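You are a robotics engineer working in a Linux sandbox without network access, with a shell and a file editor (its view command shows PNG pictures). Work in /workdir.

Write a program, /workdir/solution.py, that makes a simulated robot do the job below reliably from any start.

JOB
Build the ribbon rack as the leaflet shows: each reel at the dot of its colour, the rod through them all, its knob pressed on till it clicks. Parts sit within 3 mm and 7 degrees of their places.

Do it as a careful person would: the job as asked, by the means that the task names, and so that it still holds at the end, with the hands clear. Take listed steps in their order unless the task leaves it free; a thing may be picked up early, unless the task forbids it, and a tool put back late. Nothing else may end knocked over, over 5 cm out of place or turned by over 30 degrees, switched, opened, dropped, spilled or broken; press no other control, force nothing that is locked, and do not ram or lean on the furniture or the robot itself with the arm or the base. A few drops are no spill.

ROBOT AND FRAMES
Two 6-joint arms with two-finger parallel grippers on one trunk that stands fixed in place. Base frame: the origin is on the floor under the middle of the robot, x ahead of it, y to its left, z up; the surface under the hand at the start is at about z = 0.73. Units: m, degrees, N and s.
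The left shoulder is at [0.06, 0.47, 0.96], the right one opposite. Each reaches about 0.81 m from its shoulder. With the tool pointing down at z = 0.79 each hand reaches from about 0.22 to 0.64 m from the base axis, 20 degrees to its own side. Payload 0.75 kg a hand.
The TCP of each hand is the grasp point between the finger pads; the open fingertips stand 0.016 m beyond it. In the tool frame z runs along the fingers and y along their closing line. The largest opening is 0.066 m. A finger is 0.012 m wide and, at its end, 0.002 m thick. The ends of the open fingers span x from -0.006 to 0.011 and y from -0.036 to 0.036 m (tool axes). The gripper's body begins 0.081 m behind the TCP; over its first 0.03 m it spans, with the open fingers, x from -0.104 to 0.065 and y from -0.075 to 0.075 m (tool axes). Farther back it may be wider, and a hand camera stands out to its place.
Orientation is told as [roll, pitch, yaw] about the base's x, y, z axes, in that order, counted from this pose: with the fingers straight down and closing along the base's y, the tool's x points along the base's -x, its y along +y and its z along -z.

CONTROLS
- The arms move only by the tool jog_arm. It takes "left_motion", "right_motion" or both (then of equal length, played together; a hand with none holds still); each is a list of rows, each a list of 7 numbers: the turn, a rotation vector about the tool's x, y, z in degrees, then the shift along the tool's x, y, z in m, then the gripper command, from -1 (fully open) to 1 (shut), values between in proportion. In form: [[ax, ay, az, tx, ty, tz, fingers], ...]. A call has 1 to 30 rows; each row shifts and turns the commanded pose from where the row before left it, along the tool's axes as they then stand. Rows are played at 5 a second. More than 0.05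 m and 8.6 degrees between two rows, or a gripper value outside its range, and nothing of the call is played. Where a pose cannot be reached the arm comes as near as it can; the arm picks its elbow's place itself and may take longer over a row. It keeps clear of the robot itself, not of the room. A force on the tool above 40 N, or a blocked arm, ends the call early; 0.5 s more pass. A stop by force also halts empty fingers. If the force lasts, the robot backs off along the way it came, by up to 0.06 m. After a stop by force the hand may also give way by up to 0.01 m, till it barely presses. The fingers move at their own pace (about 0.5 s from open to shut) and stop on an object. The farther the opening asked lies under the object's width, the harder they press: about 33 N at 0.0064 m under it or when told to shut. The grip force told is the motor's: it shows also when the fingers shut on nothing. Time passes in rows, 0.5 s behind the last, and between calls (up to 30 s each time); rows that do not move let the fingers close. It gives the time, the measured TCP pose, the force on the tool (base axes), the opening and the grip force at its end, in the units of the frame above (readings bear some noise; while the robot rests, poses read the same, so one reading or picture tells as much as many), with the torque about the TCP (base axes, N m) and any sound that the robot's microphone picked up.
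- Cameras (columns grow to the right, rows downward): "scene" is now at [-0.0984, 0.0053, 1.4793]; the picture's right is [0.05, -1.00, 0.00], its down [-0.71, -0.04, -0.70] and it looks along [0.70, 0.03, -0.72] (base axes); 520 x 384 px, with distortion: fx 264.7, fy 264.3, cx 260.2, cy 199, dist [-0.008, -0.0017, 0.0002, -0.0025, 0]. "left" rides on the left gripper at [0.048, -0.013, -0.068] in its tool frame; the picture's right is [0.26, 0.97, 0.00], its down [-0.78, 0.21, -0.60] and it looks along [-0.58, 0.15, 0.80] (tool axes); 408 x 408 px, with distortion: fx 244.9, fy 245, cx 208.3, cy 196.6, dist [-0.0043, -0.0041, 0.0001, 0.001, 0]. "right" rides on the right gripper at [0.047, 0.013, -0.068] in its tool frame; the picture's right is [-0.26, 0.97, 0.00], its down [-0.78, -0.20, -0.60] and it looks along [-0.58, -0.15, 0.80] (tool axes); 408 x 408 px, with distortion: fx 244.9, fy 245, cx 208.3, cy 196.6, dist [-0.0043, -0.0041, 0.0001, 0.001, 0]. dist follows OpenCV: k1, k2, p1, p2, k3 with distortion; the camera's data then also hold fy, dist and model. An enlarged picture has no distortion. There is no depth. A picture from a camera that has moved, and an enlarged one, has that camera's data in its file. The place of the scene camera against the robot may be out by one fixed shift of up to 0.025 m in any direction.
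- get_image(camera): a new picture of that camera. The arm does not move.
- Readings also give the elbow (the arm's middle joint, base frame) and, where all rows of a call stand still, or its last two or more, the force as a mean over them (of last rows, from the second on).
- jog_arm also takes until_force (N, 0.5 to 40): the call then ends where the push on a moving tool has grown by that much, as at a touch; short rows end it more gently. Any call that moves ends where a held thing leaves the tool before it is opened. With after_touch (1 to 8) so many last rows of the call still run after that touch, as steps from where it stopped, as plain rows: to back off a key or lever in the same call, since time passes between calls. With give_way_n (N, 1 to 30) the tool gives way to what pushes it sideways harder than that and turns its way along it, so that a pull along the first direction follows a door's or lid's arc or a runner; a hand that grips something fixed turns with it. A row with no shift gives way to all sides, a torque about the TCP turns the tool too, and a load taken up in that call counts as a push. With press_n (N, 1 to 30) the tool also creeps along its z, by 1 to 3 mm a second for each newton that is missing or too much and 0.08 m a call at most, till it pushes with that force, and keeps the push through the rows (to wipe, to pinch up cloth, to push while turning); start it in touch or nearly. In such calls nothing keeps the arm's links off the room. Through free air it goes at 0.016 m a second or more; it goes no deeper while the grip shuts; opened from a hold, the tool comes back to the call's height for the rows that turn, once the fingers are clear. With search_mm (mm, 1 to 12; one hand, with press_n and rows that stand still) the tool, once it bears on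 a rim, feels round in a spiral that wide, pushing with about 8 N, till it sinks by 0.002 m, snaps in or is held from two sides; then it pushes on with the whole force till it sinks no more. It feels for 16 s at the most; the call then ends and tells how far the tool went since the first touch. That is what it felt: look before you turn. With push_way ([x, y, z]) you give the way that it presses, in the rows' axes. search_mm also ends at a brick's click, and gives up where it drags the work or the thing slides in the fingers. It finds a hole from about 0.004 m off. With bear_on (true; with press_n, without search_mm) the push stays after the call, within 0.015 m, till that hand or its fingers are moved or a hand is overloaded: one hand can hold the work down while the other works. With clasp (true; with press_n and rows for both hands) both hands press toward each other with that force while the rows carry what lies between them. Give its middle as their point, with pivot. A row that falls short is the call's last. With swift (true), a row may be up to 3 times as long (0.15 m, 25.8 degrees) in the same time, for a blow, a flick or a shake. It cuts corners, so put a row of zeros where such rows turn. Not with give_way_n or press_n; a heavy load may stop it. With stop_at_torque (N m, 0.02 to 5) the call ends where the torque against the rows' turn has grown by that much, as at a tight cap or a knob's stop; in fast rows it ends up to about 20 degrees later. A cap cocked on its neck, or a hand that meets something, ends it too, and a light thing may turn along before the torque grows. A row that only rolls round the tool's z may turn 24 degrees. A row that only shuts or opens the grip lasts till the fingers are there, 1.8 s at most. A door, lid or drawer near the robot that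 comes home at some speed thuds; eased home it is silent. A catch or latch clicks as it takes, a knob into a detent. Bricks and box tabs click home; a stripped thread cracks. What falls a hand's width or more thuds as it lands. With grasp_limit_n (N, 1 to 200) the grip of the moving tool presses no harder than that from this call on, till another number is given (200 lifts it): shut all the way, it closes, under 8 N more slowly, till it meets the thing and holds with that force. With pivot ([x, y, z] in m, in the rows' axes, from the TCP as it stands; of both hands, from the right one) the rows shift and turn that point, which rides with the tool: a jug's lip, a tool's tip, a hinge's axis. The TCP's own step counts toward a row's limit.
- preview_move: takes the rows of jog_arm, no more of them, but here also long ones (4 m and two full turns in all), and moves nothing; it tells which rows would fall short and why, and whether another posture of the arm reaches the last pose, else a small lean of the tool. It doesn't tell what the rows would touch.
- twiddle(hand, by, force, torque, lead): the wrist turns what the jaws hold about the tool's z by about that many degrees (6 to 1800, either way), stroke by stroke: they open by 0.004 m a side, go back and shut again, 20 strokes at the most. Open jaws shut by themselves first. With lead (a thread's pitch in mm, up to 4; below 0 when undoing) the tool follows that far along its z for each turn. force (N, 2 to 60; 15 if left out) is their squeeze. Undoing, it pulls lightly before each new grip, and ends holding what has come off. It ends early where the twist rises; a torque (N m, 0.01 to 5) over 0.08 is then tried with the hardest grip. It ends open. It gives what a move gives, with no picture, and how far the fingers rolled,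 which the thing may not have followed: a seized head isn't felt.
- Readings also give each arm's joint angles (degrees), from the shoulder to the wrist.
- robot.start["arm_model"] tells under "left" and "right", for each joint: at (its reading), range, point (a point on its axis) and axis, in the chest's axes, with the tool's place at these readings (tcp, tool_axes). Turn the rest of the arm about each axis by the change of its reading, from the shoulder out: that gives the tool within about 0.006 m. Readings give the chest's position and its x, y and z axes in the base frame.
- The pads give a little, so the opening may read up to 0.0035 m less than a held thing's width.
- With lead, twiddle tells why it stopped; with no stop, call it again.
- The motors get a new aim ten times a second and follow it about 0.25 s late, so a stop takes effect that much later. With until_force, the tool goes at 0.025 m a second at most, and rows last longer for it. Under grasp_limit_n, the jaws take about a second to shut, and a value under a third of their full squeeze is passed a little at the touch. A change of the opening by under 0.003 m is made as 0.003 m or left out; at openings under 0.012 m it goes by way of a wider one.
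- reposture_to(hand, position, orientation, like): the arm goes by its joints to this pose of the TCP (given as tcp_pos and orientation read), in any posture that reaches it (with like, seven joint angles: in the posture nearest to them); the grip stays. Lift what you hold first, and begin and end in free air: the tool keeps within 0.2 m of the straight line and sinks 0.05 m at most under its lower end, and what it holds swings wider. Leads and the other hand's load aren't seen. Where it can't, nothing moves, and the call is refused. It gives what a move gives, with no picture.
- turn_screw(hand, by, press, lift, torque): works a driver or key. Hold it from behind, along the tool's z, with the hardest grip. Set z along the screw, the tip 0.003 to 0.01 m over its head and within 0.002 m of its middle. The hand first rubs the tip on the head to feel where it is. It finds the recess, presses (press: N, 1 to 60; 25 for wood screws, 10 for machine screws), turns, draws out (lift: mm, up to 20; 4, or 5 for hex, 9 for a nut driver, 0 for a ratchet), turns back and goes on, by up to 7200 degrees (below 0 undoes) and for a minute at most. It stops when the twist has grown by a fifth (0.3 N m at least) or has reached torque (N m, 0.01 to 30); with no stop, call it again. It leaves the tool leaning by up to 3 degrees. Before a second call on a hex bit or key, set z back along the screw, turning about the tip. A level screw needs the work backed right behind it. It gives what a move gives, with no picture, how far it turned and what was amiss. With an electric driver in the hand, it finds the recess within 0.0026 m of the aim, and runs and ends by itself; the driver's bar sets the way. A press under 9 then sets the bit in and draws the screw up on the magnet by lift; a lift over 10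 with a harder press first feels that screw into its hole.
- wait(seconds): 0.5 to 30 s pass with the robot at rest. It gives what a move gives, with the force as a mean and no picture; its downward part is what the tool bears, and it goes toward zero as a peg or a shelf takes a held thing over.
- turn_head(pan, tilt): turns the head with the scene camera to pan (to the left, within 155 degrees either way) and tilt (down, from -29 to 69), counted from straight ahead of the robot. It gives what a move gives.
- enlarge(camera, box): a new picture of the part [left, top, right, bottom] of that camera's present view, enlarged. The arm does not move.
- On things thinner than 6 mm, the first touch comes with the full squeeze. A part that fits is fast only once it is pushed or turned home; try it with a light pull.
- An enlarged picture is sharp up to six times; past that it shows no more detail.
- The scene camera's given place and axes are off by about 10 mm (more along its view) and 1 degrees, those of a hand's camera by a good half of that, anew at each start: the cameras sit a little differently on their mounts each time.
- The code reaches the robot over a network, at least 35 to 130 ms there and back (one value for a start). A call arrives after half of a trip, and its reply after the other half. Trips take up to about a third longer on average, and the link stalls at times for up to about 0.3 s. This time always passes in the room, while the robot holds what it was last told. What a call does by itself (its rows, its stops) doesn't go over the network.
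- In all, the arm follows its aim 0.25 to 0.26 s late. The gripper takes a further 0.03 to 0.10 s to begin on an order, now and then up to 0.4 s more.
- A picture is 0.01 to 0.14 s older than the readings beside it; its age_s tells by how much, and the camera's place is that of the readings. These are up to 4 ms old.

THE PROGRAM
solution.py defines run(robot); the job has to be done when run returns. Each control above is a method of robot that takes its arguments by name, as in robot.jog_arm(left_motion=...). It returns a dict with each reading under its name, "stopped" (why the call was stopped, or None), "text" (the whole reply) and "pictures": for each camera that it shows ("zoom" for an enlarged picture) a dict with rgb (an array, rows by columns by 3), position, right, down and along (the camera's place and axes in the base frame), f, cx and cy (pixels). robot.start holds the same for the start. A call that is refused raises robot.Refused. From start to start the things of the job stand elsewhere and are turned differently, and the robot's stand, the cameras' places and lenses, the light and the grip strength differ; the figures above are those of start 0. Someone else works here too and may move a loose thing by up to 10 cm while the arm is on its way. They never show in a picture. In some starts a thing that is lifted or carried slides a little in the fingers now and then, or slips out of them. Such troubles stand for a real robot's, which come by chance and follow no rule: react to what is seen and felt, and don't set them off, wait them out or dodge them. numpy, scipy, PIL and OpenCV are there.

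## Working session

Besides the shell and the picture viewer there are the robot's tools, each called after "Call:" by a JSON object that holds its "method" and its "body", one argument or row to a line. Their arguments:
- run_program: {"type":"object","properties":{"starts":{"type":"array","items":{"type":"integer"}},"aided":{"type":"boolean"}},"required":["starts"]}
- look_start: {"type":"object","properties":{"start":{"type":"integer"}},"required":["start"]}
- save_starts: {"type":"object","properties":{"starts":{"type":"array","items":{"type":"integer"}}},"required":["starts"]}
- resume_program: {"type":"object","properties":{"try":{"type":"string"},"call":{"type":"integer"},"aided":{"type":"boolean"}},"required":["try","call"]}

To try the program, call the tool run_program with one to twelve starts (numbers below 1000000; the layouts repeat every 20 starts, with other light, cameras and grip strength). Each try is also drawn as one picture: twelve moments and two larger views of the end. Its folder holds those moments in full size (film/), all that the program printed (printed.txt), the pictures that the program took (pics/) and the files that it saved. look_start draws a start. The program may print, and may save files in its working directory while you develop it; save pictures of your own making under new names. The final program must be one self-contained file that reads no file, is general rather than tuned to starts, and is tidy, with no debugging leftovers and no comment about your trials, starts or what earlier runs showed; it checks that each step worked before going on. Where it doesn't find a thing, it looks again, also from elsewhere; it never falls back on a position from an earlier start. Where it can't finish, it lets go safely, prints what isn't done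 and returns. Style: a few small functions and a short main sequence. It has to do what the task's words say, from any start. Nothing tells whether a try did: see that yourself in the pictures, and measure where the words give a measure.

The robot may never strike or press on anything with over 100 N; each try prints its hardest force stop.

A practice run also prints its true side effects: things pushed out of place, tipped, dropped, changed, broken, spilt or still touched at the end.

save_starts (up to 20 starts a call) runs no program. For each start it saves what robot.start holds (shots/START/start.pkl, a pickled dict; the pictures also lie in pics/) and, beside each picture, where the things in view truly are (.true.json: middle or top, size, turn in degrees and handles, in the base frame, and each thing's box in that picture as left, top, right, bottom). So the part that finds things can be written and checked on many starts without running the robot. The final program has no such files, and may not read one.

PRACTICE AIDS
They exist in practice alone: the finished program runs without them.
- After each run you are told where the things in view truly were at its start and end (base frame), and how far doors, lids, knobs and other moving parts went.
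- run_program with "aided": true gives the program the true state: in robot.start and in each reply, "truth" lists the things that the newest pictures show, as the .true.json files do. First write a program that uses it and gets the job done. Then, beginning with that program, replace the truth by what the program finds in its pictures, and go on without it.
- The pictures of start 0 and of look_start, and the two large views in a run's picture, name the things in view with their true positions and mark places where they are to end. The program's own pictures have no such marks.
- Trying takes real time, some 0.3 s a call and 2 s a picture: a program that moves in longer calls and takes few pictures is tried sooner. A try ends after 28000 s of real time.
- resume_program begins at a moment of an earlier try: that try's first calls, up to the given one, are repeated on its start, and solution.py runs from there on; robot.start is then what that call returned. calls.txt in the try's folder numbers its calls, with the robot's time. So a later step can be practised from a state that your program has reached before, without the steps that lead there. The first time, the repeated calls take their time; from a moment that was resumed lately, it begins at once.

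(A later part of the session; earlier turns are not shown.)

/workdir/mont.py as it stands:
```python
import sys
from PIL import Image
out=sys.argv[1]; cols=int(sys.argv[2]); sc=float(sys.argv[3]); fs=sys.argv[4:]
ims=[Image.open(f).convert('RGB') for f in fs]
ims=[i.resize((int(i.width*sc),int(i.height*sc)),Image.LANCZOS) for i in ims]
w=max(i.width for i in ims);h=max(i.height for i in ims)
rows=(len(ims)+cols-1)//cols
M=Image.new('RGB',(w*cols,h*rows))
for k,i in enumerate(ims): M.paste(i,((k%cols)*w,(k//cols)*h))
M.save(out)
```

```bash
cd /workdir && cat runs/026_start7/log.txt | cut -c1-220 | head -260
```

```text
  s001 c7 survey l 0.95 | hand 12.3/4.9
  s002 c9 survey l 0.94 | hand 1.5/0.4
  s003 c11 survey l 0.91 | hand 1.5/0.2
  s004 c13 survey r 0.98 | hand 14.2/3.4
  s005 c15 survey r 0.96 | hand 2.5/0.9
  s006 c17 survey r 0.89 | hand 1.4/0.4
  s007 c19 read_colours l 0.96 | hand 0.6/0.2 | base 0.8/0.1 (1.00 50)
  s008 c21 read_colours l 0.98 | hand 0.5/0.1 | base 0.0/0.1 (1.00 49)
  s009 c23 read_colours l 0.99 | hand 1.4/0.3 | base 0.0/0.0 (0.00 0)
  s010 c25 read_colours l 0.95 | hand 0.4/0.1 | base 0.5/0.1 (1.00 37)
read_colours c25 32s ['red', 'pink', 'yellow', 'blue', 'purple', 'green']
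  s011 c27 read_colours l 0.96 | hand 1.9/0.2 | base 0.7/0.2 (0.94 360)
  s012 c29 read_colours l 0.96 | hand 0.8/0.0 | base 0.3/0.0 (0.95 344)
  s013 c31 read_colours l 0.95 | hand 0.6/0.1 | base 0.2/0.1 (0.95 381)
read_colours c31 38s ['purple', 'red', 'green', 'yellow', 'blue', 'pink']
draw_base c31 38s [55.8  0.4  0.0  0.0 -0.0  0.2]
plan c31 38s end cost 5.9 right tilt 42 at [-8.6  0.0 43.8] -> y 102
  s014 c33 stand_by l 0.93 | hand 1.1/0.3 | base 0.4/0.1 (0.99 168)
  s015 c36 take r 0.95 | hand 0.8/0.2 | end 0.3/0.1 (0.84 45) | base 0.3/0.2 (1.00 60)
  s016 c38 take r 0.84 | hand 0.8/0.3 | end 0.8/0.2 (0.69 81) | base 0.1/0.2 (1.00 29)
  s017 c41 take r 0.82 | hand 0.3/0.1 | end 0.5/0.5 (0.64 73) | base 0.1/0.1 (1.00 20)
take c41 55s True open 5.3 grip err [ 0.1  0.1  0.1  0.3 -0.5 -0.3]
  s018 c47 put r 0.94 | hand 3.1/0.2 | grasp 0.2/1.0 (0.76 267) | base 0.2/0.2 (0.99 588) miss [-5.5 -0.3 57.4 -1.5  0.6  0.4]
  s019 c50 lower_plate r 0.89 | hand 0.3/0.2 | grasp 0.5/0.2 (0.67 320) | base 0.0/0.0 (0.98 519) miss [ 0.7 -2.1 14.4  6.0 -6.4  0.1]
  s020 c59 seated r 0.88 | hand 0.3/0.1 | grasp 0.2/0.9 (0.66 274) | base 0.0/0.0 (0.95 500) miss [-0.0  0.0 -0.1 -0.9  0.1 -0.1]
  s021 c63 put r 0.94 | hand 0.6/0.2 | end 0.7/0.4 (0.78 289) | base 0.1/0.0 (0.99 470)
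put c63 94s end at [  0.2 101.4  19.7  -1.1   0.2  -0.5] base [55.4  0.2  0.1]
plan c63 94s end cost 3.3 right tilt 0 at [ 2.8  0.0 46.0] -> y -102
  s022 c65 stand_by l 0.88 | hand 0.5/0.2 | base 0.1/0.0 (0.95 262)
   TEXT 66 right hand out of reach, approached as far as the arm can: row 2 (row 2: the arm would meet the other arm; short by 0.005 m and 1.0 degrees)
  s023 c67 take r 0.96 | hand 0.3/0.1 | end 0.0/0.0 (0.00 0) | base 0.2/0.1 (1.00 231)
  s024 c70 take r 0.94 | hand 1.2/0.3 | end 0.1/0.5 (0.74 91) | base 0.0/0.0 (0.00 0)
  s025 c82 take r 0.92 | hand 0.7/0.3 | end 0.5/1.6 (0.70 94) | base 0.0/0.0 (0.00 0)
take c82 118s True open 5.3 grip err [ 5.4 -0.3 -2.0 -1.0  0.2  0.4]
  s026 c88 put r 0.80 | hand 0.8/0.3 | grasp 0.8/2.9 (0.61 254) | base 2.6/0.4 (0.88 772) miss [-7.4  3.0 66.9 -0.6  3.0 -0.5]
  s027 c91 lower_plate r 0.44 | hand 0.0/0.0 | grasp 0.6/0.5 (0.21 346) | base 0.3/0.0 (0.50 518) miss [-0.0  0.7 21.8  6.7 -6.1 -0.3]
  s028 c100 seated r 0.41 | hand 0.0/0.0 | grasp 0.5/1.2 (0.24 257) | base 0.3/0.1 (0.42 535) miss [ 0.6 -0.4 -0.9  0.1 -0.9 -0.1]
  s029 c104 put r 0.50 | hand 0.6/0.2 | end 0.9/1.0 (0.32 255) | base 0.1/0.0 (0.45 592)
put c104 157s end at [  -0.1 -103.0   19.0   -0.6   -0.1    0.1] base [54.7 -2.5  0.4]
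plan c104 157s divider cost 3.0 right tilt 50 at [-10.5   0.0  42.4] -> y 68
  s030 c106 stand_by l 0.92 | hand 0.6/0.3 | base 0.3/0.0 (0.99 144)
  s031 c108 take r 0.98 | hand 1.0/0.5 | divider 0.3/0.3 (1.00 29) | base 0.4/0.1 (1.00 10)
  s032 c110 take r 0.97 | hand 0.6/0.5 | divider 0.3/0.3 (0.95 21) | base 0.2/0.1 (1.00 22)
  s033 c115 take r 0.93 | hand 0.4/0.1 | divider 0.3/0.3 (0.93 30) | base 0.0/0.0 (0.88 16)
take c115 170s True open 5.3 grip err [ 0.1 -0.1 -0.2 -0.2  0.3  0.4]
  s034 c121 put r 0.88 | hand 0.7/0.3 | grasp 0.8/0.1 (0.95 104) | base 0.5/0.0 (0.99 440) miss [ 1.0 -2.8 65.3 -0.9 -0.4  0.1]
  s035 c124 lower_plate r 0.85 | hand 1.2/0.1 | grasp 0.9/0.3 (0.89 106) | base 0.5/0.1 (0.95 373) miss [ 2.9 -1.8 22.0  6.5 -6.8 -0.8]
  s036 c129 seated r 0.78 | hand 0.1/0.1 | grasp 0.2/0.3 (0.79 67) | base 0.1/0.0 (0.90 419) miss [ 0.0  0.3 -0.5  0.6  0.1  0.0]
  s037 c133 put r 0.91 | hand 0.3/0.1 | divider 0.5/0.6 (0.93 80) | base 0.5/0.1 (0.96 540)
put c133 206s divider at [-0.3 68.0 19.8  0.0  0.1 -0.2] base [55.1 -2.5  0.4]
plan c133 206s divider cost 2.9 right tilt 19 at [-2.8  0.0 46.0] -> y 34
  s038 c135 stand_by l 0.93 | hand 0.3/0.1 | base 0.2/0.0 (0.99 126)
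  s039 c137 take r 0.99 | hand 1.1/0.5 | divider 0.2/0.2 (1.00 45) | base 0.3/0.1 (1.00 11)
  s040 c139 take r 0.98 | hand 0.5/0.1 | divider 0.1/0.1 (1.00 44) | base 0.0/0.0 (0.00 0)
  s041 c149 take r 0.95 | hand 0.5/0.3 | divider 0.3/0.9 (0.97 37) | base 0.0/0.0 (0.00 0)
take c149 220s True open 5.3 grip err [-1.1 -0.3 -1.1 -0.9 -0.2  0.5]
  s042 c155 put r 0.90 | hand 0.7/0.2 | grasp 0.5/0.4 (0.99 146) | base 0.2/0.1 (0.94 1088) miss [-1.3 -0.2 67.0 -0.7 -0.4  0.5]
  s043 c158 lower_plate r 0.89 | hand 0.3/0.1 | grasp 0.3/0.3 (0.98 131) | base 0.3/0.0 (0.97 554) miss [ 2.6 -1.7 20.0  6.4 -7.2 -0.5]
  s044 c167 seated r 0.89 | hand 0.5/0.2 | grasp 0.2/0.5 (1.00 71) | base 0.1/0.0 (0.97 574) miss [ 0.4  0.5 -0.0  0.3  0.0 -0.3]
  s045 c171 put r 0.91 | hand 0.4/0.1 | divider 0.2/0.6 (1.00 96) | base 0.2/0.0 (0.98 643)
put c171 260s divider at [ 0.4 34.4 19.8 -0.3 -0.1 -0.3] base [55.1 -2.5  0.5]
plan c171 260s divider cost 2.6 right tilt 19 at [-2.8  0.0 46.0] -> y 0
  s046 c173 stand_by l 0.92 | hand 0.6/0.1 | base 0.3/0.1 (0.99 178)
  s047 c175 take r 0.99 | hand 0.9/0.4 | divider 0.2/0.2 (1.00 47) | base 0.0/0.0 (0.00 0)
  s048 c177 take r 0.99 | hand 0.3/0.1 | divider 0.2/0.1 (1.00 48) | base 0.0/0.0 (0.00 0)
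  s049 c188 take r 0.97 | hand 0.4/0.5 | divider 0.6/0.8 (1.00 36) | base 0.0/0.0 (0.00 0)
take c188 278s True open 5.3 grip err [ 0.8  0.3 -0.5  1.3 -0.0 -0.3]
  s050 c194 put r 0.90 | hand 0.3/0.1 | grasp 0.8/1.0 (1.00 137) | base 0.4/0.0 (0.93 981) miss [-1.1 -1.4 67.0 -1.5 -0.9  0.3]
  s051 c197 lower_plate r 0.92 | hand 0.5/0.3 | grasp 0.3/0.2 (0.98 127) | base 0.2/0.1 (0.99 499) miss [ 2.2 -1.9 22.3  6.3 -7.0 -0.2]
  s052 c205 seated r 0.90 | hand 0.4/0.1 | grasp 0.2/0.3 (0.97 62) | base 0.2/0.0 (0.95 571) miss [ 0.3  0.5 -0.2 -0.1  0.2 -0.4]
  s053 c209 put r 0.90 | hand 0.6/0.2 | divider 0.2/0.2 (1.00 92) | base 0.2/0.0 (0.99 625)
put c209 318s divider at [ 0.3  0.3 19.8 -0.0  0.1 -0.5] base [55.2 -2.9  0.4]
plan c209 318s divider cost 2.3 right tilt 10 at [-0.0  0.0 46.2] -> y -34
  s054 c211 stand_by l 0.94 | hand 0.4/0.1 | base 0.6/0.0 (0.99 200)
  s055 c213 take r 1.00 | hand 1.8/0.4 | divider 0.2/0.3 (1.00 39) | base 0.0/0.0 (0.00 0)
  s056 c215 take r 1.00 | hand 0.3/0.2 | divider 0.2/0.2 (0.98 50) | base 0.0/0.0 (0.00 0)
  s057 c224 take r 0.97 | hand 0.6/0.1 | divider 0.4/0.7 (0.89 38) | base 0.0/0.0 (0.00 0)
take c224 332s True open 5.3 grip err [-0.4 -0.2 -0.0 -0.9 -0.3  0.2]
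  s058 c230 put r 0.92 | hand 0.6/0.1 | grasp 0.5/0.5 (0.99 142) | base 0.3/0.1 (0.95 801) miss [ 0.4 -0.3 69.0 -0.7 -0.9  0.1]
  s059 c233 lower_plate r 0.91 | hand 0.4/0.3 | grasp 0.1/0.2 (0.99 108) | base 0.2/0.0 (0.98 422) miss [ 3.1 -0.7 23.1  6.4 -7.1 -0.4]
  s060 c238 seated r 0.91 | hand 0.3/0.2 | grasp 0.3/1.3 (1.00 83) | base 0.2/0.0 (0.98 483) miss [ 0.1  0.0  0.0  0.7  0.1 -0.5]
  s061 c242 put r 0.92 | hand 0.8/0.1 | divider 0.3/0.6 (1.00 103) | base 0.3/0.0 (0.98 523)
put c242 372s divider at [  0.1 -33.8  19.8   0.1  -0.1  -0.4] base [55.0 -2.9  0.4]
plan c242 372s divider cost 2.1 right tilt 10 at [-0.0  0.0 46.2] -> y -68
  s062 c244 stand_by l 0.93 | hand 0.3/0.1 | base 0.5/0.0 (1.00 231)
  s063 c246 take r 1.00 | hand 1.5/0.2 | divider 0.1/0.2 (1.00 43) | base 0.0/0.0 (0.00 0)
  s064 c248 take r 0.99 | hand 0.7/0.3 | divider 0.3/0.2 (0.98 50) | base 0.0/0.0 (0.00 0)
  s065 c257 take r 0.99 | hand 0.8/0.2 | divider 0.6/0.5 (0.95 39) | base 0.0/0.0 (0.00 0)
take c257 388s True open 5.3 grip err [-1.1 -0.1 -0.6 -0.6 -0.3  0.0]
  s066 c263 put r 0.93 | hand 0.7/0.1 | grasp 0.9/0.5 (0.99 131) | base 0.1/0.1 (0.96 612) miss [-0.6 -2.8 66.5 -1.5 -0.7  0.3]
  s067 c266 lower_plate r 0.86 | hand 0.5/0.2 | grasp 0.3/0.3 (1.00 125) | base 0.2/0.1 (0.87 321) miss [ 4.3 -2.3 22.7  6.1 -7.2 -0.1]
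  s068 c272 seated r 0.88 | hand 0.4/0.2 | grasp 0.4/1.5 (1.00 72) | base 0.0/0.0 (0.97 346) miss [ 0.3  0.3 -0.1  1.1 -0.3 -0.0]
  s069 c276 put r 0.89 | hand 0.4/0.1 | divider 0.2/0.8 (1.00 92) | base 0.1/0.0 (0.98 401)
put c276 430s divider at [  0.2 -67.6  19.8   0.3  -0.2  -0.1] base [54.8 -2.7  0.4]
plan c276 431s reel cost 5.4 left tilt 15 at [0.0 0.5 8.5] -> y 85
  s070 c278 stand_by r 0.83 | hand 0.6/0.3 | base 0.5/0.0 (0.98 248)
  s071 c280 take l 0.92 | hand 0.8/0.3 | reel 0.6/0.2 (0.95 185) | base 0.1/0.1 (0.97 87)
  s072 c282 take l 0.91 | hand 0.7/0.2 | reel 0.2/0.2 (0.92 211) | base 0.2/0.1 (0.95 63)
  s073 c286 take l 0.87 | hand 0.4/0.1 | reel 1.1/0.3 (0.79 247) | base 0.1/0.1 (0.92 36)
take c286 445s True open 54.9 grip err [-0.0 -0.1 -0.0 -0.3 -0.1 -0.0]
  s074 c292 put l 0.82 | hand 1.2/0.1 | grasp 0.0/0.1 (0.74 437) | base 0.6/0.2 (0.95 412) miss [ 4.1  2.4 67.4  0.9 -0.5  0.2]
  s075 c295 lower_reel l 0.82 | hand 0.9/0.0 | grasp 0.2/0.3 (0.87 486) | base 0.4/0.1 (0.92 168) miss [ 1.3  1.0 48.9  0.6 -0.4  0.1]
  s076 c305 lower_reel l 0.81 | hand 0.5/0.2 | grasp 0.1/0.1 (0.77 386) | base 0.3/0.1 (0.95 286) miss [-0.3 -0.2 12.8 -0.1 -0.0  0.4]
  s077 c308 seated l 0.81 | hand 0.6/0.1 | grasp 0.1/0.1 (0.73 313) | base 0.2/0.0 (0.95 275) miss [ 0.0 -0.5 -0.0 -0.0 -0.2  0.4]
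  s078 c312 put l 0.84 | hand 0.8/0.1 | reel 1.1/0.5 (0.76 283) | base 0.1/0.0 (0.97 377)
put c312 480s reel at [-1.1 84.5 60.0 -0.0 -0.6  0.3] base [54.9 -2.4  0.4]
plan c312 480s reel cost 2.1 right tilt 24 at [-0.0 -0.7  8.4] -> y -85
  s079 c314 stand_by l 0.91 | hand 0.7/0.3 | base 0.2/0.0 (0.99 122)
  s080 c316 take r 0.83 | hand 0.7/0.1 | reel 0.3/0.4 (0.80 132) | base 0.2/0.1 (0.93 106)
  s081 c318 take r 0.82 | hand 0.4/0.1 | reel 0.2/0.2 (0.72 137) | base 0.4/0.1 (0.96 131)
  s082 c323 take r 0.73 | hand 0.5/0.1 | reel 1.7/0.4 (0.65 141) | base 0.3/0.1 (0.94 72)
take c323 493s True open 54.9 grip err [-0.1  0.0  0.8 -0.2  0.0 -0.1]
  s083 c329 put r 0.90 | hand 1.0/0.3 | grasp 0.2/1.1 (0.90 500) | base 0.5/0.0 (0.98 356) miss [ 0.0  1.8 70.9  0.7  1.6 -0.1]
  s084 c332 lower_reel r 0.83 | hand 0.5/0.1 | grasp 0.1/0.7 (0.88 500) | base 0.3/0.0 (0.96 122) miss [-1.2  0.7 50.5  0.3  0.8  0.0]
  s085 c342 lower_reel r 0.80 | hand 0.8/0.1 | grasp 0.1/0.3 (0.82 361) | base 0.2/0.0 (0.91 182) miss [-0.9  1.0 13.2  0.5  0.3 -0.2]
  s086 c345 seated r 0.77 | hand 0.4/0.0 | grasp 0.1/0.1 (0.74 317) | base 0.1/0.0 (0.85 156) miss [ 0.3 -0.2 -0.5  0.2  0.0 -0.1]
  s087 c349 put r 0.82 | hand 0.7/0.1 | reel 0.8/0.3 (0.77 297) | base 0.1/0.0 (0.96 331)
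put c349 534s reel at [ -0.2 -84.7  59.7   0.3  -0.3  -0.0] base [55.2 -2.3  0.4]
plan c349 534s reel cost 5.5 left tilt 15 at [0.0 0.5 8.5] -> y 85
  s088 c351 stand_by r 0.83 | hand 0.3/0.2 | base 0.4/0.0 (0.98 250)
  s089 c353 take l 0.89 | hand 0.4/0.2 | reel 0.5/0.2 (0.96 180) | base 0.4/0.0 (0.97 127)
  s090 c355 take l 0.87 | hand 0.3/0.2 | reel 0.3/0.2 (0.94 217) | base 0.3/0.1 (0.95 115)
  s091 c360 take l 0.84 | hand 0.5/0.1 | reel 0.6/0.5 (0.89 289) | base 0.2/0.1 (0.91 75)
take c360 549s True open 54.6 grip err [ 0.3 -0.1 -0.2 -0.3 -0.0  0.2]
  s092 c366 put l 0.88 | hand 0.8/0.1 | grasp 0.4/0.3 (0.91 440) | base 0.7/0.0 (0.94 417) miss [ 1.4  2.9 66.3  0.6  0.1  0.3]
  s093 c369 lower_reel l 0.83 | hand 0.3/0.2 | grasp 0.0/0.1 (0.86 497) | base 0.2/0.0 (0.97 172) miss [ 0.4 -0.0 49.3  0.0  0.3  0.2]
  s094 c378 lower_reel l 0.80 | hand 0.5/0.1 | grasp 0.3/0.2 (0.76 376) | base 0.3/0.0 (0.95 281) miss [-0.5  0.7 10.5 -0.1  0.1  0.3]
  s095 c381 seated l 0.81 | hand 0.4/0.1 | grasp 0.1/0.2 (0.75 321) | base 0.1/0.0 (0.97 277) miss [-0.2 -0.1 -0.1  0.2  0.2 -0.4]
  s096 c385 put l 0.83 | hand 0.5/0.1 | reel 0.2/0.3 (0.78 289) | base 0.1/0.0 (0.96 383)
put c385 588s reel at [-0.4 84.8 59.9 -0.0  0.4 -0.4] base [55.0 -2.4  0.4]
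plan c385 588s reel cost 2.2 right tilt 24 at [-0.0 -0.7  8.4] -> y -51
  s097 c387 stand_by l 0.90 | hand 0.8/0.3 | base 0.2/0.1 (0.99 122)
  s098 c389 take r 0.84 | hand 0.8/0.2 | reel 0.5/0.3 (0.80 125) | base 0.2/0.0 (0.99 98)
  s099 c391 take r 0.82 | hand 0.5/0.1 | reel 0.3/0.2 (0.69 148) | base 0.3/0.1 (0.98 133)
  s100 c398 take r 0.78 | hand 0.3/0.2 | reel 1.3/2.5 (0.82 134) | base 0.4/0.0 (0.95 80)
take c398 603s True open 54.6 grip err [ 2.8 -0.0  2.8  0.1  2.6 -0.0]
  s101 c404 put r 0.90 | hand 0.6/0.2 | grasp 0.7/3.0 (0.93 494) | base 0.7/0.1 (0.97 414) miss [ 1.1  1.6 70.0 -2.1 -0.9  0.1]
  s102 c407 lower_reel r 0.84 | hand 0.4/0.1 | grasp 0.1/1.0 (0.89 482) | base 0.4/0.0 (0.98 139) miss [ 0.2 -0.9 51.0  0.1 -0.8 -0.2]
  s103 c414 lower_reel r 0.84 | hand 0.3/0.1 | grasp 0.2/0.4 (0.83 321) | base 0.3/0.0 (1.00 225) miss [ 1.2  0.7 12.6  0.2 -0.6 -0.1]
  s104 c417 seated r 0.76 | hand 1.0/0.3 | grasp 0.1/0.3 (0.73 224) | base 0.3/0.0 (1.00 155) miss [-0.8  0.1 -0.3  0.3 -0.2  0.0]
  s105 c421 put r 0.81 | hand 0.6/0.3 | reel 0.1/0.2 (0.77 208) | base 0.1/0.0 (0.99 328)
put c421 640s reel at [ -0.8 -50.9  59.7   0.3  -0.4   0.0] base [55.1 -2.7  0.4]
plan c421 640s reel cost 4.3 left tilt 32 at [-0.0 -1.9  8.3] -> y -17
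  s106 c423 stand_by r 0.86 | hand 0.5/0.1 | base 0.3/0.0 (0.93 147)
  s107 c425 take l 0.91 | hand 1.5/0.3 | reel 0.6/0.4 (0.90 196) | base 0.2/0.0 (0.94 33)
  s108 c427 take l 0.89 | hand 0.5/0.3 | reel 0.2/0.3 (0.84 223) | base 0.1/0.1 (1.00 20)
  s109 c438 take l 0.89 | hand 0.7/0.4 | reel 1.3/0.6 (0.85 243) | base 0.5/0.2 (1.00 10)
take c438 657s True open 54.9 grip err [-0.7 -0.1  0.1 -0.0 -0.6  0.2]
  s110 c444 put l 0.89 | hand 0.8/0.2 | grasp 0.3/0.8 (0.86 459) | base 0.5/0.2 (0.96 400) miss [ 2.3  2.7 60.7  1.6  0.8  0.1]
  s111 c447 lower_reel l 0.83 | hand 1.3/0.2 | grasp 0.2/0.5 (0.84 454) | base 0.3/0.0 (0.97 263) miss [ 2.4  2.0 49.5  1.0 -0.1  0.1]
  s112 c457 lower_reel l 0.76 | hand 1.2/0.1 | grasp 0.1/0.3 (0.70 290) | base 0.2/0.0 (0.98 264) miss [-1.0  0.4 10.3  0.3  0.7  0.1]
  s113 c460 seated l 0.76 | hand 0.3/0.2 | grasp 0.1/0.4 (0.59 179) | base 0.1/0.0 (0.97 225) miss [ 0.1 -0.3  0.0  0.4  0.4  0.2]
  s114 c464 put l 0.74 | hand 0.2/0.0 | reel 0.7/0.2 (0.49 181) | base 0.2/0.0 (0.95 378)
put c464 703s reel at [  0.2 -17.9  59.7   0.4   0.6   0.1] base [55.2 -2.1  0.5]
plan c464 703s reel cost 3.0 left tilt 24 at [-0.0 -0.7  8.4] -> y 17
  s115 c466 stand_by r 0.85 | hand 0.1/0.1 | base 0.3/0.1 (0.95 166)
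  s116 c468 take l 0.90 | hand 1.0/0.4 | reel 0.2/0.3 (0.94 174) | base 0.3/0.1 (0.96 53)
  s117 c470 take l 0.87 | hand 0.6/0.1 | reel 0.1/0.2 (0.90 210) | base 0.4/0.1 (1.00 38)
  s118 c482 take l 0.83 | hand 0.5/0.1 | reel 0.4/0.4 (0.76 249) | base 0.4/0.0 (1.00 27)
take c482 723s True open 54.6 grip err [ 0.6 -0.1 -0.0 -0.4 -0.1  0.3]
  s119 c488 put l 0.88 | hand 0.3/0.3 | grasp 0.3/0.5 (0.84 491) | base 0.4/0.2 (0.95 436) miss [ 0.9  1.9 60.2  1.3 -0.4 -0.3]
  s120 c491 lower_reel l 0.83 | hand 0.2/0.2 | grasp 0.0/0.7 (0.84 458) | base 0.1/0.1 (0.96 240) miss [ 0.4  1.2 47.3  0.5 -0.6  0.3]
  s121 c501 lower_reel l 0.77 | hand 0.5/0.2 | grasp 0.1/0.6 (0.71 320) | base 0.2/0.1 (0.98 315) miss [-0.9 -1.2 10.4  0.7 -0.5  0.1]
  s122 c504 seated l 0.76 | hand 0.9/0.3 | grasp 0.2/0.4 (0.65 227) | base 0.2/0.0 (0.99 269) miss [-0.4  1.6 -0.2  0.1 -0.3  0.4]
  s123 c508 put l 0.77 | hand 0.2/0.1 | reel 0.5/0.4 (0.67 205) | base 0.1/0.0 (0.97 369)
put c508 768s reel at [-0.8 18.3 59.7  0.2 -0.5  0.1] base [55.1 -2.2  0.4]
plan c508 768s reel cost 2.3 left tilt 24 at [-0.0 -0.7  8.4] -> y 51
  s124 c510 stand_by r 0.83 | hand 0.2/0.1 | base 0.2/0.1 (0.99 196)
  s125 c512 take l 0.92 | hand 0.4/0.2 | reel 0.6/0.2 (0.95 188) | base 0.1/0.0 (0.99 87)
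  s126 c514 take l 0.92 | hand 0.7/0.1 | reel 0.1/0.2 (0.89 227) | base 0.1/0.1 (0.99 71)
  s127 c521 take l 0.91 | hand 0.5/0.0 | reel 1.6/0.4 (0.84 274) | base 0.3/0.1 (1.00 31)
take c521 784s True open 54.9 grip err [ 0.1 -0.1 -0.1 -0.3  0.2  0.1]
  s128 c527 put l 0.91 | hand 0.8/0.1 | grasp 0.2/0.4 (0.86 460) | base 0.3/0.2 (0.94 401) miss [ 1.1  0.5 66.4  0.7 -0.6 -0.1]
  s129 c530 lower_reel l 0.84 | hand 0.5/0.2 | grasp 0.2/0.5 (0.86 470) | base 0.2/0.1 (0.96 178) miss [ 1.3  0.7 49.6  1.0 -0.6  0.5]
  s130 c539 lower_reel l 0.73 | hand 0.4/0.2 | grasp 0.1/0.3 (0.73 328) | base 0.2/0.1 (0.96 264) miss [ 0.9  0.6 12.8  0.1 -0.4  0.1]
  s131 c542 seated l 0.75 | hand 0.4/0.2 | grasp 0.1/0.2 (0.60 230) | base 0.2/0.0 (0.98 259) miss [-0.5  0.2 -0.1 -0.1  0.0  0.2]
  s132 c546 put l 0.73 | hand 0.8/0.2 | reel 0.4/0.4 (0.64 218) | base 0.2/0.0 (0.96 357)
put c546 826s reel at [-0.8 51.0 59.7  0.1 -0.2  0.0] base [55.2 -2.1  0.5]
plan c546 826s reel cost 1.6 left tilt 15 at [0.0 0.5 8.5] -> y 85
  s133 c548 stand_by r 0.82 | hand 0.5/0.0 | base 0.2/0.0 (0.99 229)
  s134 c551 take l 0.96 | hand 1.6/0.2 | reel 0.6/0.3 (0.91 169) | base 0.0/0.0 (0.00 0)
  s135 c553 take l 0.95 | hand 0.5/0.1 | reel 0.2/0.1 (0.88 198) | base 0.0/0.0 (0.00 0)
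  s136 c558 take l 0.86 | hand 0.5/0.0 | reel 1.1/0.5 (0.79 258) | base 0.0/0.0 (0.00 0)
take c558 844s True open 54.6 grip err [-0.1  0.1  0.4  0.5 -0.2 -0.0]
  s137 c565 put l 0.87 | hand 0.6/0.2 | grasp 0.2/0.4 (0.86 445) | base 0.7/0.0 (0.94 356) miss [-0.0  1.4 64.4  0.9  0.4 -0.1]
  s138 c568 lower_reel l 0.78 | hand 0.8/0.1 | grasp 0.1/0.3 (0.83 484) | base 0.4/0.1 (0.94 158) miss [ 0.3  0.9 49.3  0.6  0.5  0.1]
  s139 c576 lower_reel l 0.74 | hand 0.2/0.1 | grasp 0.1/0.2 (0.73 358) | base 0.1/0.0 (0.96 230) miss [ 1.2 -0.5 13.6 -0.4 -0.3  0.1]
  s140 c579 seated l 0.71 | hand 0.1/0.1 | grasp 0.2/0.2 (0.59 257) | base 0.2/0.0 (0.97 238) miss [-1.7 -0.5  0.3 -0.2  0.3 -0.1]
  s141 c583 put l 0.76 | hand 0.3/0.1 | reel 1.3/1.2 (0.65 215) | base 0.1/0.0 (0.97 335)
put c583 892s reel at [-0.8 85.2 59.7 -0.2  0.4  1.1] base [55.1 -2.5  0.4]
plan c583 892s rod cost 1.3 right tilt 18 at [  -0.0 -115.1    9.4] -> y -1
  s142 c585 stand_by l 0.90 | hand 0.6/0.2 | base 0.1/0.0 (0.99 151)
  s143 c587 take r 0.84 | hand 0.8/0.4 | rod 0.6/0.1 (0.91 98) | base 0.3/0.0 (0.90 168)
  s144 c589 take r 0.84 | hand 0.4/0.1 | rod 0.1/0.1 (0.98 87) | base 0.0/0.0 (0.92 111)
  s145 c596 take r 0.82 | hand 0.3/0.1 | rod 0.7/0.5 (0.74 69) | base 0.1/0.0 (1.00 63)
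take c596 907s True open 20.6 grip err [1.4 0.3 1.1 0.2 0.5 0.4]
  s146 c602 put r 0.92 | hand 0.8/0.1 | grasp 0.8/0.2 (0.71 344) | base 0.3/0.0 (1.00 84) miss [  -2.8 -259.3   16.9    1.3    0.6   -0.1]
  s147 c604 thread_rod l 0.87 | hand 1.1/0.2
  s148 c608 thread_rod r 0.91 | hand 0.3/0.1 | grasp 0.1/0.2 (0.75 392) | base 0.2/0.0 (0.99 297) miss [  -1.3 -234.2    3.2    0.7    0.3    0.2]
  s149 c613 thread_rod r 0.90 | hand 0.2/0.1 | grasp 0.1/0.1 (0.73 382) | base 0.0/0.0 (0.98 321) miss [   0.6 -228.7    1.8    0.1    0.1   -0.2]
  s150 c617 thread_rod r 0.89 | hand 0.2/0.1 | grasp 0.0/0.0 (0.72 366) | base 0.0/0.0 (0.98 352) miss [  -1.2 -216.4    1.4   -0.1    0.1    0.0]
  s151 c621 thread_rod r 0.88 | hand 0.1/0.0 | grasp 0.2/0.1 (0.73 368) | base 0.1/0.1 (0.99 368) miss [   0.8 -183.5    1.1   -0.1   -0.2    0.3]
  s152 c623 stand_by l 0.91 | hand 0.3/0.1 | base 0.1/0.0 (0.99 175)
  s153 c627 thread_rod r 0.88 | hand 0.4/0.0 | grasp 0.4/0.4 (0.75 281) | base 0.1/0.1 (0.97 365) miss [  -0.5 -150.2    1.5    0.2   -0.1    0.5]
  s154 c631 thread_rod r 0.85 | hand 0.1/0.1 | grasp 0.1/0.5 (0.65 243) | base 0.1/0.0 (0.98 384) miss [   0.5 -116.2    1.1    0.4    0.0    0.0]
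  s155 c635 thread_rod r 0.85 | hand 0.3/0.1 | grasp 0.2/0.3 (0.66 187) | base 0.0/0.0 (0.99 402) miss [ -0.2 -82.5   2.2   0.1   0.0   0.1]
  s156 c639 thread_rod r 0.84 | hand 0.4/0.0 | grasp 0.2/0.8 (0.68 133) | base 0.1/0.0 (0.98 500) miss [  0.8 -47.6   1.9   0.4   0.1  -0.2]
  s157 c643 thread_rod r 0.84 | hand 0.3/0.2 | grasp 0.3/0.6 (0.54 71) | base 0.0/0.0 (0.99 558) miss [  0.3 -13.7   2.3   0.2  -0.1  -0.2]
  s158 c646 thread_rod r 0.78 | hand 0.6/0.2 | grasp 0.2/0.1 (0.14 29) | base 0.0/0.0 (0.99 310) miss [ 0.9  0.3  0.7  0.2  0.0 -0.0]
  s159 c650 put r 0.79 | hand 0.2/0.3 | rod 1.2/0.5 (0.29 17) | base 0.1/0.0 (0.99 356)
put c650 1055s rod at [ 1.3 -1.8 59.4  0.7  0.1  0.1] base [55.1 -2.6  0.3]
plan c650 1055s knob cost 3.0 left tilt 40 at [-0.0  7.2 11.8] -> y 116
  s160 c652 stand_by r 0.74 | hand 0.5/0.2 | base 0.5/0.1 (0.98 208)
  s161 c654 take l 0.87 | hand 1.4/0.5 | knob 0.5/0.3 (1.00 21) | base 0.5/0.1 (1.00 62)
  s162 c656 take l 0.87 | hand 0.9/0.1 | knob 0.3/0.1 (1.00 25) | base 0.2/0.0 (1.00 29)
  s163 c659 take l 0.82 | hand 0.6/0.1 | knob 0.7/0.1 (0.79 33) | base 0.0/0.0 (0.00 0)
take c659 1067s True open 21.0 grip err [ 0.6  0.0  1.0 -0.0  0.3  0.2]
  s164 c665 put l 0.72 | hand 0.8/0.3 | grasp 0.1/0.3 (0.53 85) | base 0.5/0.1 (0.98 318) miss [-2.7 43.2 13.7 -0.3  0.9 -0.4]
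  s165 c667 take r 0.67 | hand 0.6/0.1 | rod 0.7/0.2 (0.00 0) | base 0.3/0.0 (0.97 70)
  s166 c669 take r 0.68 | hand 0.4/0.1 | rod 0.2/0.1 (0.00 0) | base 0.8/0.2 (0.97 73)
  s167 c675 take r 0.63 | hand 0.1/0.1 | rod 0.5/0.3 (0.35 20) | base 0.1/0.1 (0.97 73)
take c675 1096s True open 20.6 grip err [ 0.1  0.3  0.7 -0.0 -0.0 -0.4]
  s168 c679 press_on_knob l 0.88 | hand 0.1/0.1 | grasp 0.1/0.2 (0.72 65) | base 0.4/0.1 (0.98 367) miss [-1.2 23.8 -2.7 -0.1  0.4  0.3]
  s169 c689 press_on_knob l 0.86 | hand 0.1/0.2 | grasp 0.1/0.3 (0.64 64) | base 0.0/0.1 (0.98 404) miss [-0.2  2.4 -0.1  0.3 -0.1  0.1]
move_both c690 1147s [-1.9 16.6  1.9] [ -0.6 -14.4   2.2] None
move_both c691 1153s [-3.2  2.3  1.6] [-0.1 -0.8  3.9] None
   TEXT 692 heard: snap
move_both c692 1159s [-1.7 21.5  1.4] [ -0.9 -19.9   1.5] snap
move_both c693 1164s [-1.1  0.5  0.8] [-0.3 -0.7  2.7] None
  s170 c699 put l 0.83 | hand 0.4/0.2 | knob 0.5/0.1 (0.80 41) | base 0.1/0.0 (0.99 141)
put c699 1178s knob at [  0.4 115.8  59.0  -0.1   0.2   0.0] base [55.0 -2.5  0.4]
plan c699 1178s rail cost 3.3 right tilt 14 at [ -0.0 -40.7  13.3] -> y 0
  s171 c701 stand_by l 0.90 | hand 0.6/0.2 | base 0.1/0.1 (0.98 154)
  s172 c703 take r 0.89 | hand 0.9/0.4 | rail 0.7/0.6 (0.99 107) | base 0.3/0.1 (0.91 96)
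  s173 c705 take r 0.93 | hand 0.5/0.4 | rail 0.3/0.2 (1.00 112) | base 0.6/0.0 (0.97 58)
  s174 c710 take r 0.90 | hand 0.4/0.1 | rail 0.8/1.0 (0.92 78) | base 0.2/0.0 (1.00 25)
take c710 1192s True open 10.9 grip err [-1.2  0.6 -2.2  0.1  0.5  0.3]
  s175 c716 put r 0.84 | hand 1.1/0.3 | grasp 0.9/0.8 (0.95 161) | base 1.1/0.0 (0.96 248) miss [ 0.1 -1.2 53.2 -0.4  0.1 -0.2]
  s176 c719 lower_rail r 0.85 | hand 0.8/0.1 | grasp 1.1/1.1 (0.96 228) | base 0.0/0.0 (0.93 57) miss [-0.3 -0.3 20.2 -0.3 -0.2 -0.1]
  s177 c727 lower_rail r 0.88 | hand 1.0/0.1 | grasp 1.0/0.7 (0.99 234) | base 0.1/0.1 (0.95 73) miss [-0.9 -0.7 15.6 -0.1 -0.4  0.0]
  s178 c734 seated r 0.86 | hand 0.4/0.1 | grasp 1.2/3.0 (0.95 250) | base 0.1/0.0 (0.92 50) miss [-0.2 -0.6  4.2  2.8 -0.9 -0.2]
  s179 c739 put r 0.85 | hand 0.1/0.1 | grasp 2.1/0.7 (0.96 273) | base 0.3/0.1 (0.96 298) miss [-3.0  0.1 49.0  0.4 -0.4  0.1]
  s180 c742 lower_rail r 0.86 | hand 0.5/0.1 | grasp 0.3/0.1 (0.97 256) | base 0.2/0.1 (0.98 105) miss [ 2.6  1.6 25.9  0.3 -0.7 -0.3]
  s181 c746 lower_rail r 0.87 | hand 0.4/0.0 | grasp 0.1/0.3 (0.93 260) | base 0.1/0.0 (0.97 70) miss [ 0.8 -0.3 15.1 -0.2 -0.2 -0.2]
  s182 c753 seated r 0.82 | hand 0.4/0.1 | grasp 0.6/0.7 (0.88 231) | base 0.1/0.1 (0.89 44) miss [ 1.3 -0.0 -0.8 -0.3 -0.8 -0.4]
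  s183 c757 put r 0.75 | hand 0.8/0.2 | rail 3.0/1.1 (0.57 323) | base 0.3/0.2 (0.97 78)
put c757 1280s rail at [51.6 -2.7 46.0 -0.4  0.3 -0.3] base [54.9 -2.4  0.3]
plan c757 1281s rail cost 5.0 right tilt 14 at [ -0.0 -40.7  13.3] -> y 0
  s184 c758 stand_by l 0.89 | hand 0.4/0.1 | base 0.2/0.0 (0.96 133)
  s185 c760 take r 0.64 | hand 0.8/0.2 | rail 0.6/0.4 (0.12 137) | base 0.3/0.0 (0.95 105)
  s186 c762 take r 0.66 | hand 0.7/0.1 | rail 0.2/0.3 (0.16 101) | base 0.1/0.0 (0.95 58)
  s187 c772 take r 0.79 | hand 1.0/1.0 | rail 0.6/0.5 (0.94 99) | base 0.6/0.2 (0.83 12)
take c772 1298s True open 10.9 grip err [-2.7  1.0 -2.8  0.9  0.5 -0.3]
  s188 c778 put r 0.84 | hand 0.6/0.1 | grasp 1.0/1.0 (0.98 170) | base 0.6/0.3 (0.96 254) miss [-2.4 -0.3 53.0  1.2  0.0  0.3]
  s189 c781 lower_rail r 0.81 | hand 1.7/0.6 | grasp 1.9/1.2 (0.91 255) | base 0.4/0.1 (0.93 96) miss [ 4.5  1.9 28.4 -0.8 -0.7 -0.8]
  s190 c789 lower_rail r 0.80 | hand 1.2/0.4 | grasp 0.6/0.6 (0.98 235) | base 0.5/0.1 (0.94 69) miss [ 0.6 -0.2 16.1  0.3 -0.6  0.3]
  s191 c796 seated r 0.81 | hand 0.8/0.1 | grasp 0.4/0.8 (0.94 250) | base 0.8/0.0 (0.50 4) miss [ 2.1  1.3  8.9 -0.2 -0.9 -0.7]
  s192 c801 put r 0.84 | hand 0.5/0.2 | grasp 0.8/0.9 (0.96 168) | base 0.7/0.2 (0.95 261) miss [-0.5 -0.1 55.5  0.1 -0.4  0.1]
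  s193 c804 lower_rail r 0.82 | hand 0.5/0.5 | grasp 1.0/0.4 (0.93 188) | base 0.3/0.0 (0.92 65) miss [ 0.9  0.8 21.0  0.3 -1.1  0.0]
  s194 c812 lower_rail r 0.83 | hand 0.2/0.1 | grasp 0.6/0.5 (0.99 241) | base 0.1/0.1 (0.92 73) miss [-1.3  0.3 14.7  0.0 -0.1  0.3]
```

View /workdir/start0/pics/000_scene.png

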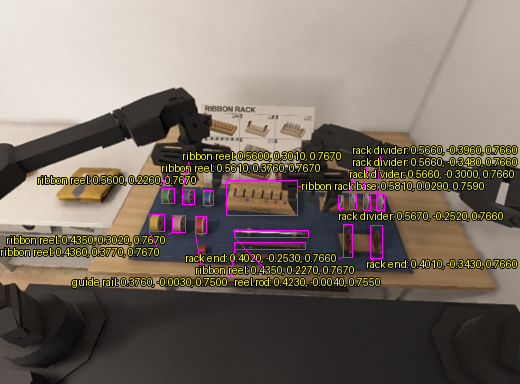

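View /workdir/runs/026_start7/film.png

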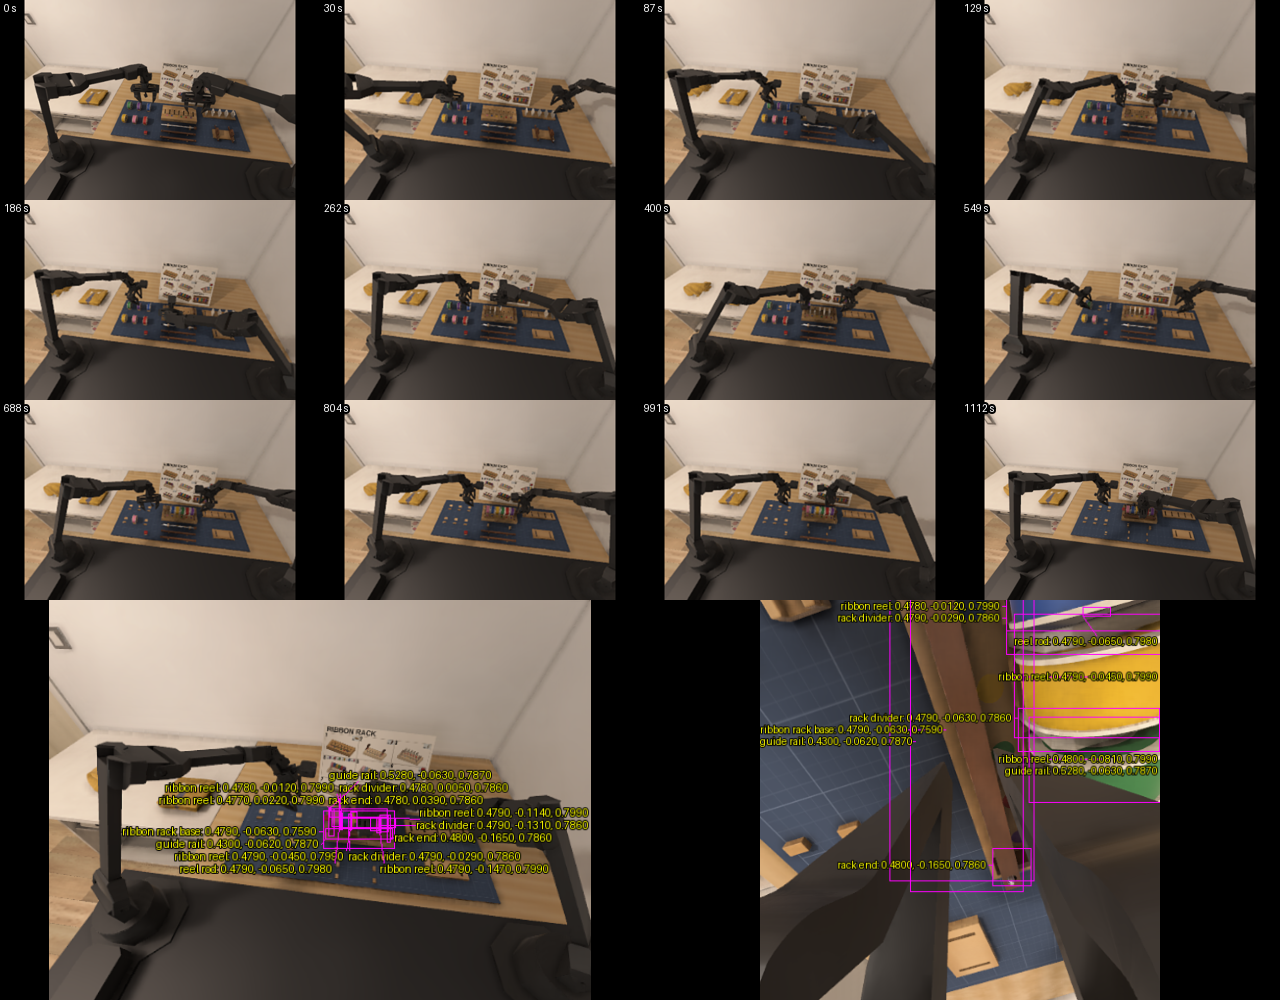

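```bash
cd /workdir && python3 mont.py pics/m1.png 1 0.9 runs/026_start7/s164_put.jpg runs/026_start7/s168_press_on_knob.jpg; ls runs/026_start7/pics | wc -l; tail -30 runs/026_start7/log.txt | cut -c1-200; cat runs/026_start7/printed.txt | tail -20; cat runs/026_start5/log.txt | cut -c1-220 | tail -30; nproc
```

```text
734
  s194 c812 lower_rail r 0.83 | hand 0.2/0.1 | grasp 0.6/0.5 (0.99 241) | base 0.1/0.1 (0.92 73) miss [-1.3  0.3 14.7  0.0 -0.1  0.3]
  s195 c819 seated r 0.84 | hand 0.7/0.3 | grasp 0.2/0.5 (0.95 227) | base 0.5/0.2 (0.93 14) miss [ 1.4  0.3 -0.6 -0.4 -0.8 -0.5]
  s196 c823 put r 0.74 | hand 1.2/0.6 | rail 2.6/1.1 (0.61 307) | base 0.7/0.0 (0.85 61)
put c823 1392s rail at [51.6 -1.9 46.0  0.2  0.1 -0.4] base [54.9 -2.2  0.8]
plan c823 1392s rail cost 5.3 right tilt 14 at [ -0.0 -40.7  13.3] -> y 0
  s197 c824 stand_by l 0.87 | hand 1.9/0.4 | base 0.6/0.2 (0.98 132)
  s198 c826 take r 0.67 | hand 0.2/0.2 | rail 0.6/1.0 (0.21 135) | base 0.4/0.1 (0.96 98)
  s199 c828 take r 0.72 | hand 0.5/0.3 | rail 0.8/0.6 (0.44 108) | base 0.3/0.1 (0.87 30)
take c840 1426s False open 17.8 grip err [ -0.7  -1.5 -28.2   0.0  -0.3   0.2]
plan c840 1426s rail cost 4.4 right tilt 14 at [ -0.0 -40.7  13.3] -> y 0
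  s200 c841 stand_by l 0.84 | hand 0.2/0.0 | base 0.5/0.1 (0.98 130)
  s201 c843 take r 0.66 | hand 1.0/0.4 | rail 1.1/1.0 (0.29 105) | base 0.5/0.0 (0.98 61)
  s202 c845 take r 0.68 | hand 0.7/0.2 | rail 0.3/0.2 (0.25 114) | base 0.3/0.0 (0.93 43)
take c854 1466s False open 17.8 grip err [  0.8  -0.1 -25.4   0.3  -0.1   0.3]
plan c854 1466s rail cost 2.9 right tilt 7 at [ 1.8  2.8 12.9] -> y 0
  s203 c855 stand_by l 0.86 | hand 0.1/0.0 | base 0.7/0.2 (0.99 136)
  s204 c857 take r 0.97 | hand 0.6/0.2 | rail 0.7/0.2 (1.00 131) | base 0.1/0.0 (1.00 21)
  s205 c859 take r 0.97 | hand 0.2/0.1 | rail 0.4/0.1 (0.99 143) | base 0.0/0.0 (1.00 3)
  s206 c865 take r 0.97 | hand 0.8/0.6 | rail 1.5/0.0 (0.97 132) | base 0.0/0.0 (0.00 0)
take c865 1480s True open 10.9 grip err [ 3.2  0.4  2.2 -0.9  0.4 -0.0]
  s207 c872 put r 0.83 | hand 0.9/0.3 | grasp 1.0/0.2 (0.91 341) | base 0.1/0.2 (0.97 409) miss [-1.4  3.1 55.1  0.2  0.6  0.2]
  s208 c875 lower_rail r 0.75 | hand 0.1/0.2 | grasp 0.2/0.3 (0.73 247) | base 0.1/0.2 (0.97 305) miss [-0.7  0.2 21.7 -0.2 -0.2 -0.1]
  s209 c880 lower_rail r 0.73 | hand 0.3/0.1 | grasp 0.5/0.1 (0.70 250) | base 0.1/0.0 (0.98 293) miss [-0.8 -0.2 14.8  0.2  0.1 -0.2]
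  s210 c886 seated r 0.71 | hand 0.3/0.1 | grasp 0.3/0.2 (0.70 229) | base 0.4/0.0 (0.92 215) miss [ 0.1  0.8  9.8  0.1  0.2 -0.1]
  s211 c891 put r 0.82 | hand 0.8/0.3 | grasp 1.0/0.3 (0.87 339) | base 0.4/0.1 (0.98 458) miss [ 1.3  2.0 57.6 -0.2 -0.5  0.3]
  s212 c894 lower_rail r 0.75 | hand 1.4/0.2 | grasp 0.5/0.1 (0.76 247) | base 0.1/0.1 (0.99 289) miss [-0.0  1.3 24.1  0.3 -0.1 -0.3]
  s213 c897 lower_rail r 0.77 | hand 0.5/0.0 | grasp 0.6/0.1 (0.73 250) | base 0.1/0.0 (0.98 294) miss [ 0.2 -0.9 15.7  0.0 -0.2 -0.1]
  s214 c903 seated r 0.69 | hand 0.6/0.1 | grasp 0.8/0.6 (0.55 233) | base 0.3/0.0 (0.91 257) miss [ 0.2  1.0  0.1 -0.3 -0.2  0.0]
  s215 c907 put r 0.71 | hand 0.7/0.2 | rail 1.2/0.2 (0.37 300) | base 0.1/0.0 (0.94 341)
put c907 1565s rail at [-49.1   1.3  47.3  -0.3   0.0   0.0] base [55.1 -2.1  0.5]
  s012 c29 read_colours l 0.92 | hand 0.5/0.1 | base 0.3/0.0 (0.89 264)
  s013 c31 read_colours l 0.90 | hand 0.6/0.2 | base 0.5/0.0 (0.88 301)
  s014 c33 read_colours l 0.95 | hand 0.4/0.2 | base 0.3/0.0 (0.94 324)
read_colours c33 40s ['purple', 'red', 'green', 'yellow', 'blue', 'pink']
  s015 c35 stand_by r 0.90 | hand 1.0/0.1 | base 0.3/0.0 (0.97 231)
  s016 c37 take l 0.96 | hand 0.6/0.3 | base 0.1/0.1 (0.96 369)
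  s017 c39 take l 0.95 | hand 0.8/0.1 | base 0.2/0.0 (0.95 325)
  s018 c43 take l 0.90 | hand 0.3/0.6 | base 0.2/0.0 (0.91 227)
take c43 52s True open 21.7 grip err [-0.6 -0.0  0.3 -0.2 -0.6 -0.2]
draw_base c47 69s [64.9 18.9  0.0  0.0 -0.0 -0.1]
plan c47 69s end cost 7.3 right tilt 42 at [-8.6  0.0 43.8] -> y 0
  s019 c50 stand_by l 0.92 | hand 1.1/0.5 | base 0.3/0.0 (0.99 262)
  s020 c53 take r 0.95 | hand 0.9/0.4 | end 0.2/0.1 (0.90 41) | base 0.3/0.1 (0.98 43)
  s021 c55 take r 0.89 | hand 0.7/0.2 | end 1.1/0.8 (0.85 82) | base 0.1/0.1 (0.95 19)
  s022 c59 take r 0.82 | hand 0.3/0.0 | end 1.1/0.4 (0.58 76) | base 0.1/0.0 (1.00 12)
take c59 87s True open 4.9 grip err [ 0.9 -0.0 -0.2 -0.1 -0.2  0.8]
   STOPPED 62 stopped in row 6 (right hand): the held thing left the tool; the commanded pose is now the measured one
   TEXT 62 stopped in row 6 (right hand): the held thing left the tool; the commanded pose is now the measured one
  s023 c65 put r 0.66 | hand 1.1/0.3 | grasp 0.2/0.2 (0.01 111) | base 0.5/0.1 (0.93 303) miss [ -47.8 -177.1   51.8   -1.2   -6.3   -2.6]
  s024 c68 lower_plate r 0.10 | hand 0.0/0.0 | grasp 0.7/0.6 (0.03 321) | base 0.4/0.2 (0.10 650) miss [ 3.2 -1.5 21.3  6.4 -7.0  0.2]
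  s025 c77 seated r 0.10 | hand 0.0/0.0 | grasp 0.5/0.8 (0.02 190) | base 0.3/0.0 (0.09 731) miss [-3.0 -0.5 -6.9 -0.1  0.3 -0.3]
  s026 c82 put r 0.53 | hand 1.9/0.5 | grasp 0.4/1.2 (0.07 163) | base 0.3/0.2 (0.69 786) miss [-0.6  1.2 71.5 -0.0 -0.2  0.9]
  s027 c85 lower_plate r 0.32 | hand 0.0/0.0 | grasp 0.7/0.9 (0.06 315) | base 0.5/0.2 (0.41 611) miss [ 3.1 -0.3 25.6  6.9 -5.9 -0.6]
  s028 c94 seated r 0.82 | hand 1.4/0.4 | grasp 2.2/0.6 (0.06 187) | base 1.3/0.2 (0.98 768) miss [-3.2 -0.9 -8.3 -0.2  0.2 -0.3]
  s029 c99 put r 0.82 | hand 1.0/0.2 | grasp 0.4/0.2 (0.06 155) | base 0.7/0.0 (0.98 816) miss [-1.3 -0.4 68.4 -0.1 -0.1  0.2]
  s030 c102 lower_plate r 0.70 | hand 0.7/0.1 | grasp 0.2/0.6 (0.07 310) | base 0.1/0.0 (0.99 548) miss [ 5.4 -0.3 29.7  6.6 -7.6  0.0]
  s031 c107 seated r 0.82 | hand 0.6/0.3 | grasp 0.8/0.8 (0.06 187) | base 0.1/0.0 (0.99 746) miss [-2.9 -0.5 -7.7 -0.2 -0.1 -0.0]
  s032 c112 put r 0.83 | hand 0.9/0.2 | grasp 0.1/0.5 (0.05 150) | base 0.0/0.0 (0.98 815) miss [ 0.1  0.7 70.3  0.1  0.1  0.4]
  s033 c115 lower_plate r 0.70 | hand 0.6/0.2 | grasp 0.6/0.6 (0.09 312) | base 0.1/0.0 (0.99 562) miss [ 5.3 -0.3 28.5  6.9 -6.7 -0.2]
  s034 c122 seated r 0.82 | hand 0.6/0.3 | grasp 0.7/1.3 (0.07 195) | base 0.1/0.0 (0.98 782) miss [-1.3  0.7 -7.1  0.1 -0.6 -0.4]
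2
```

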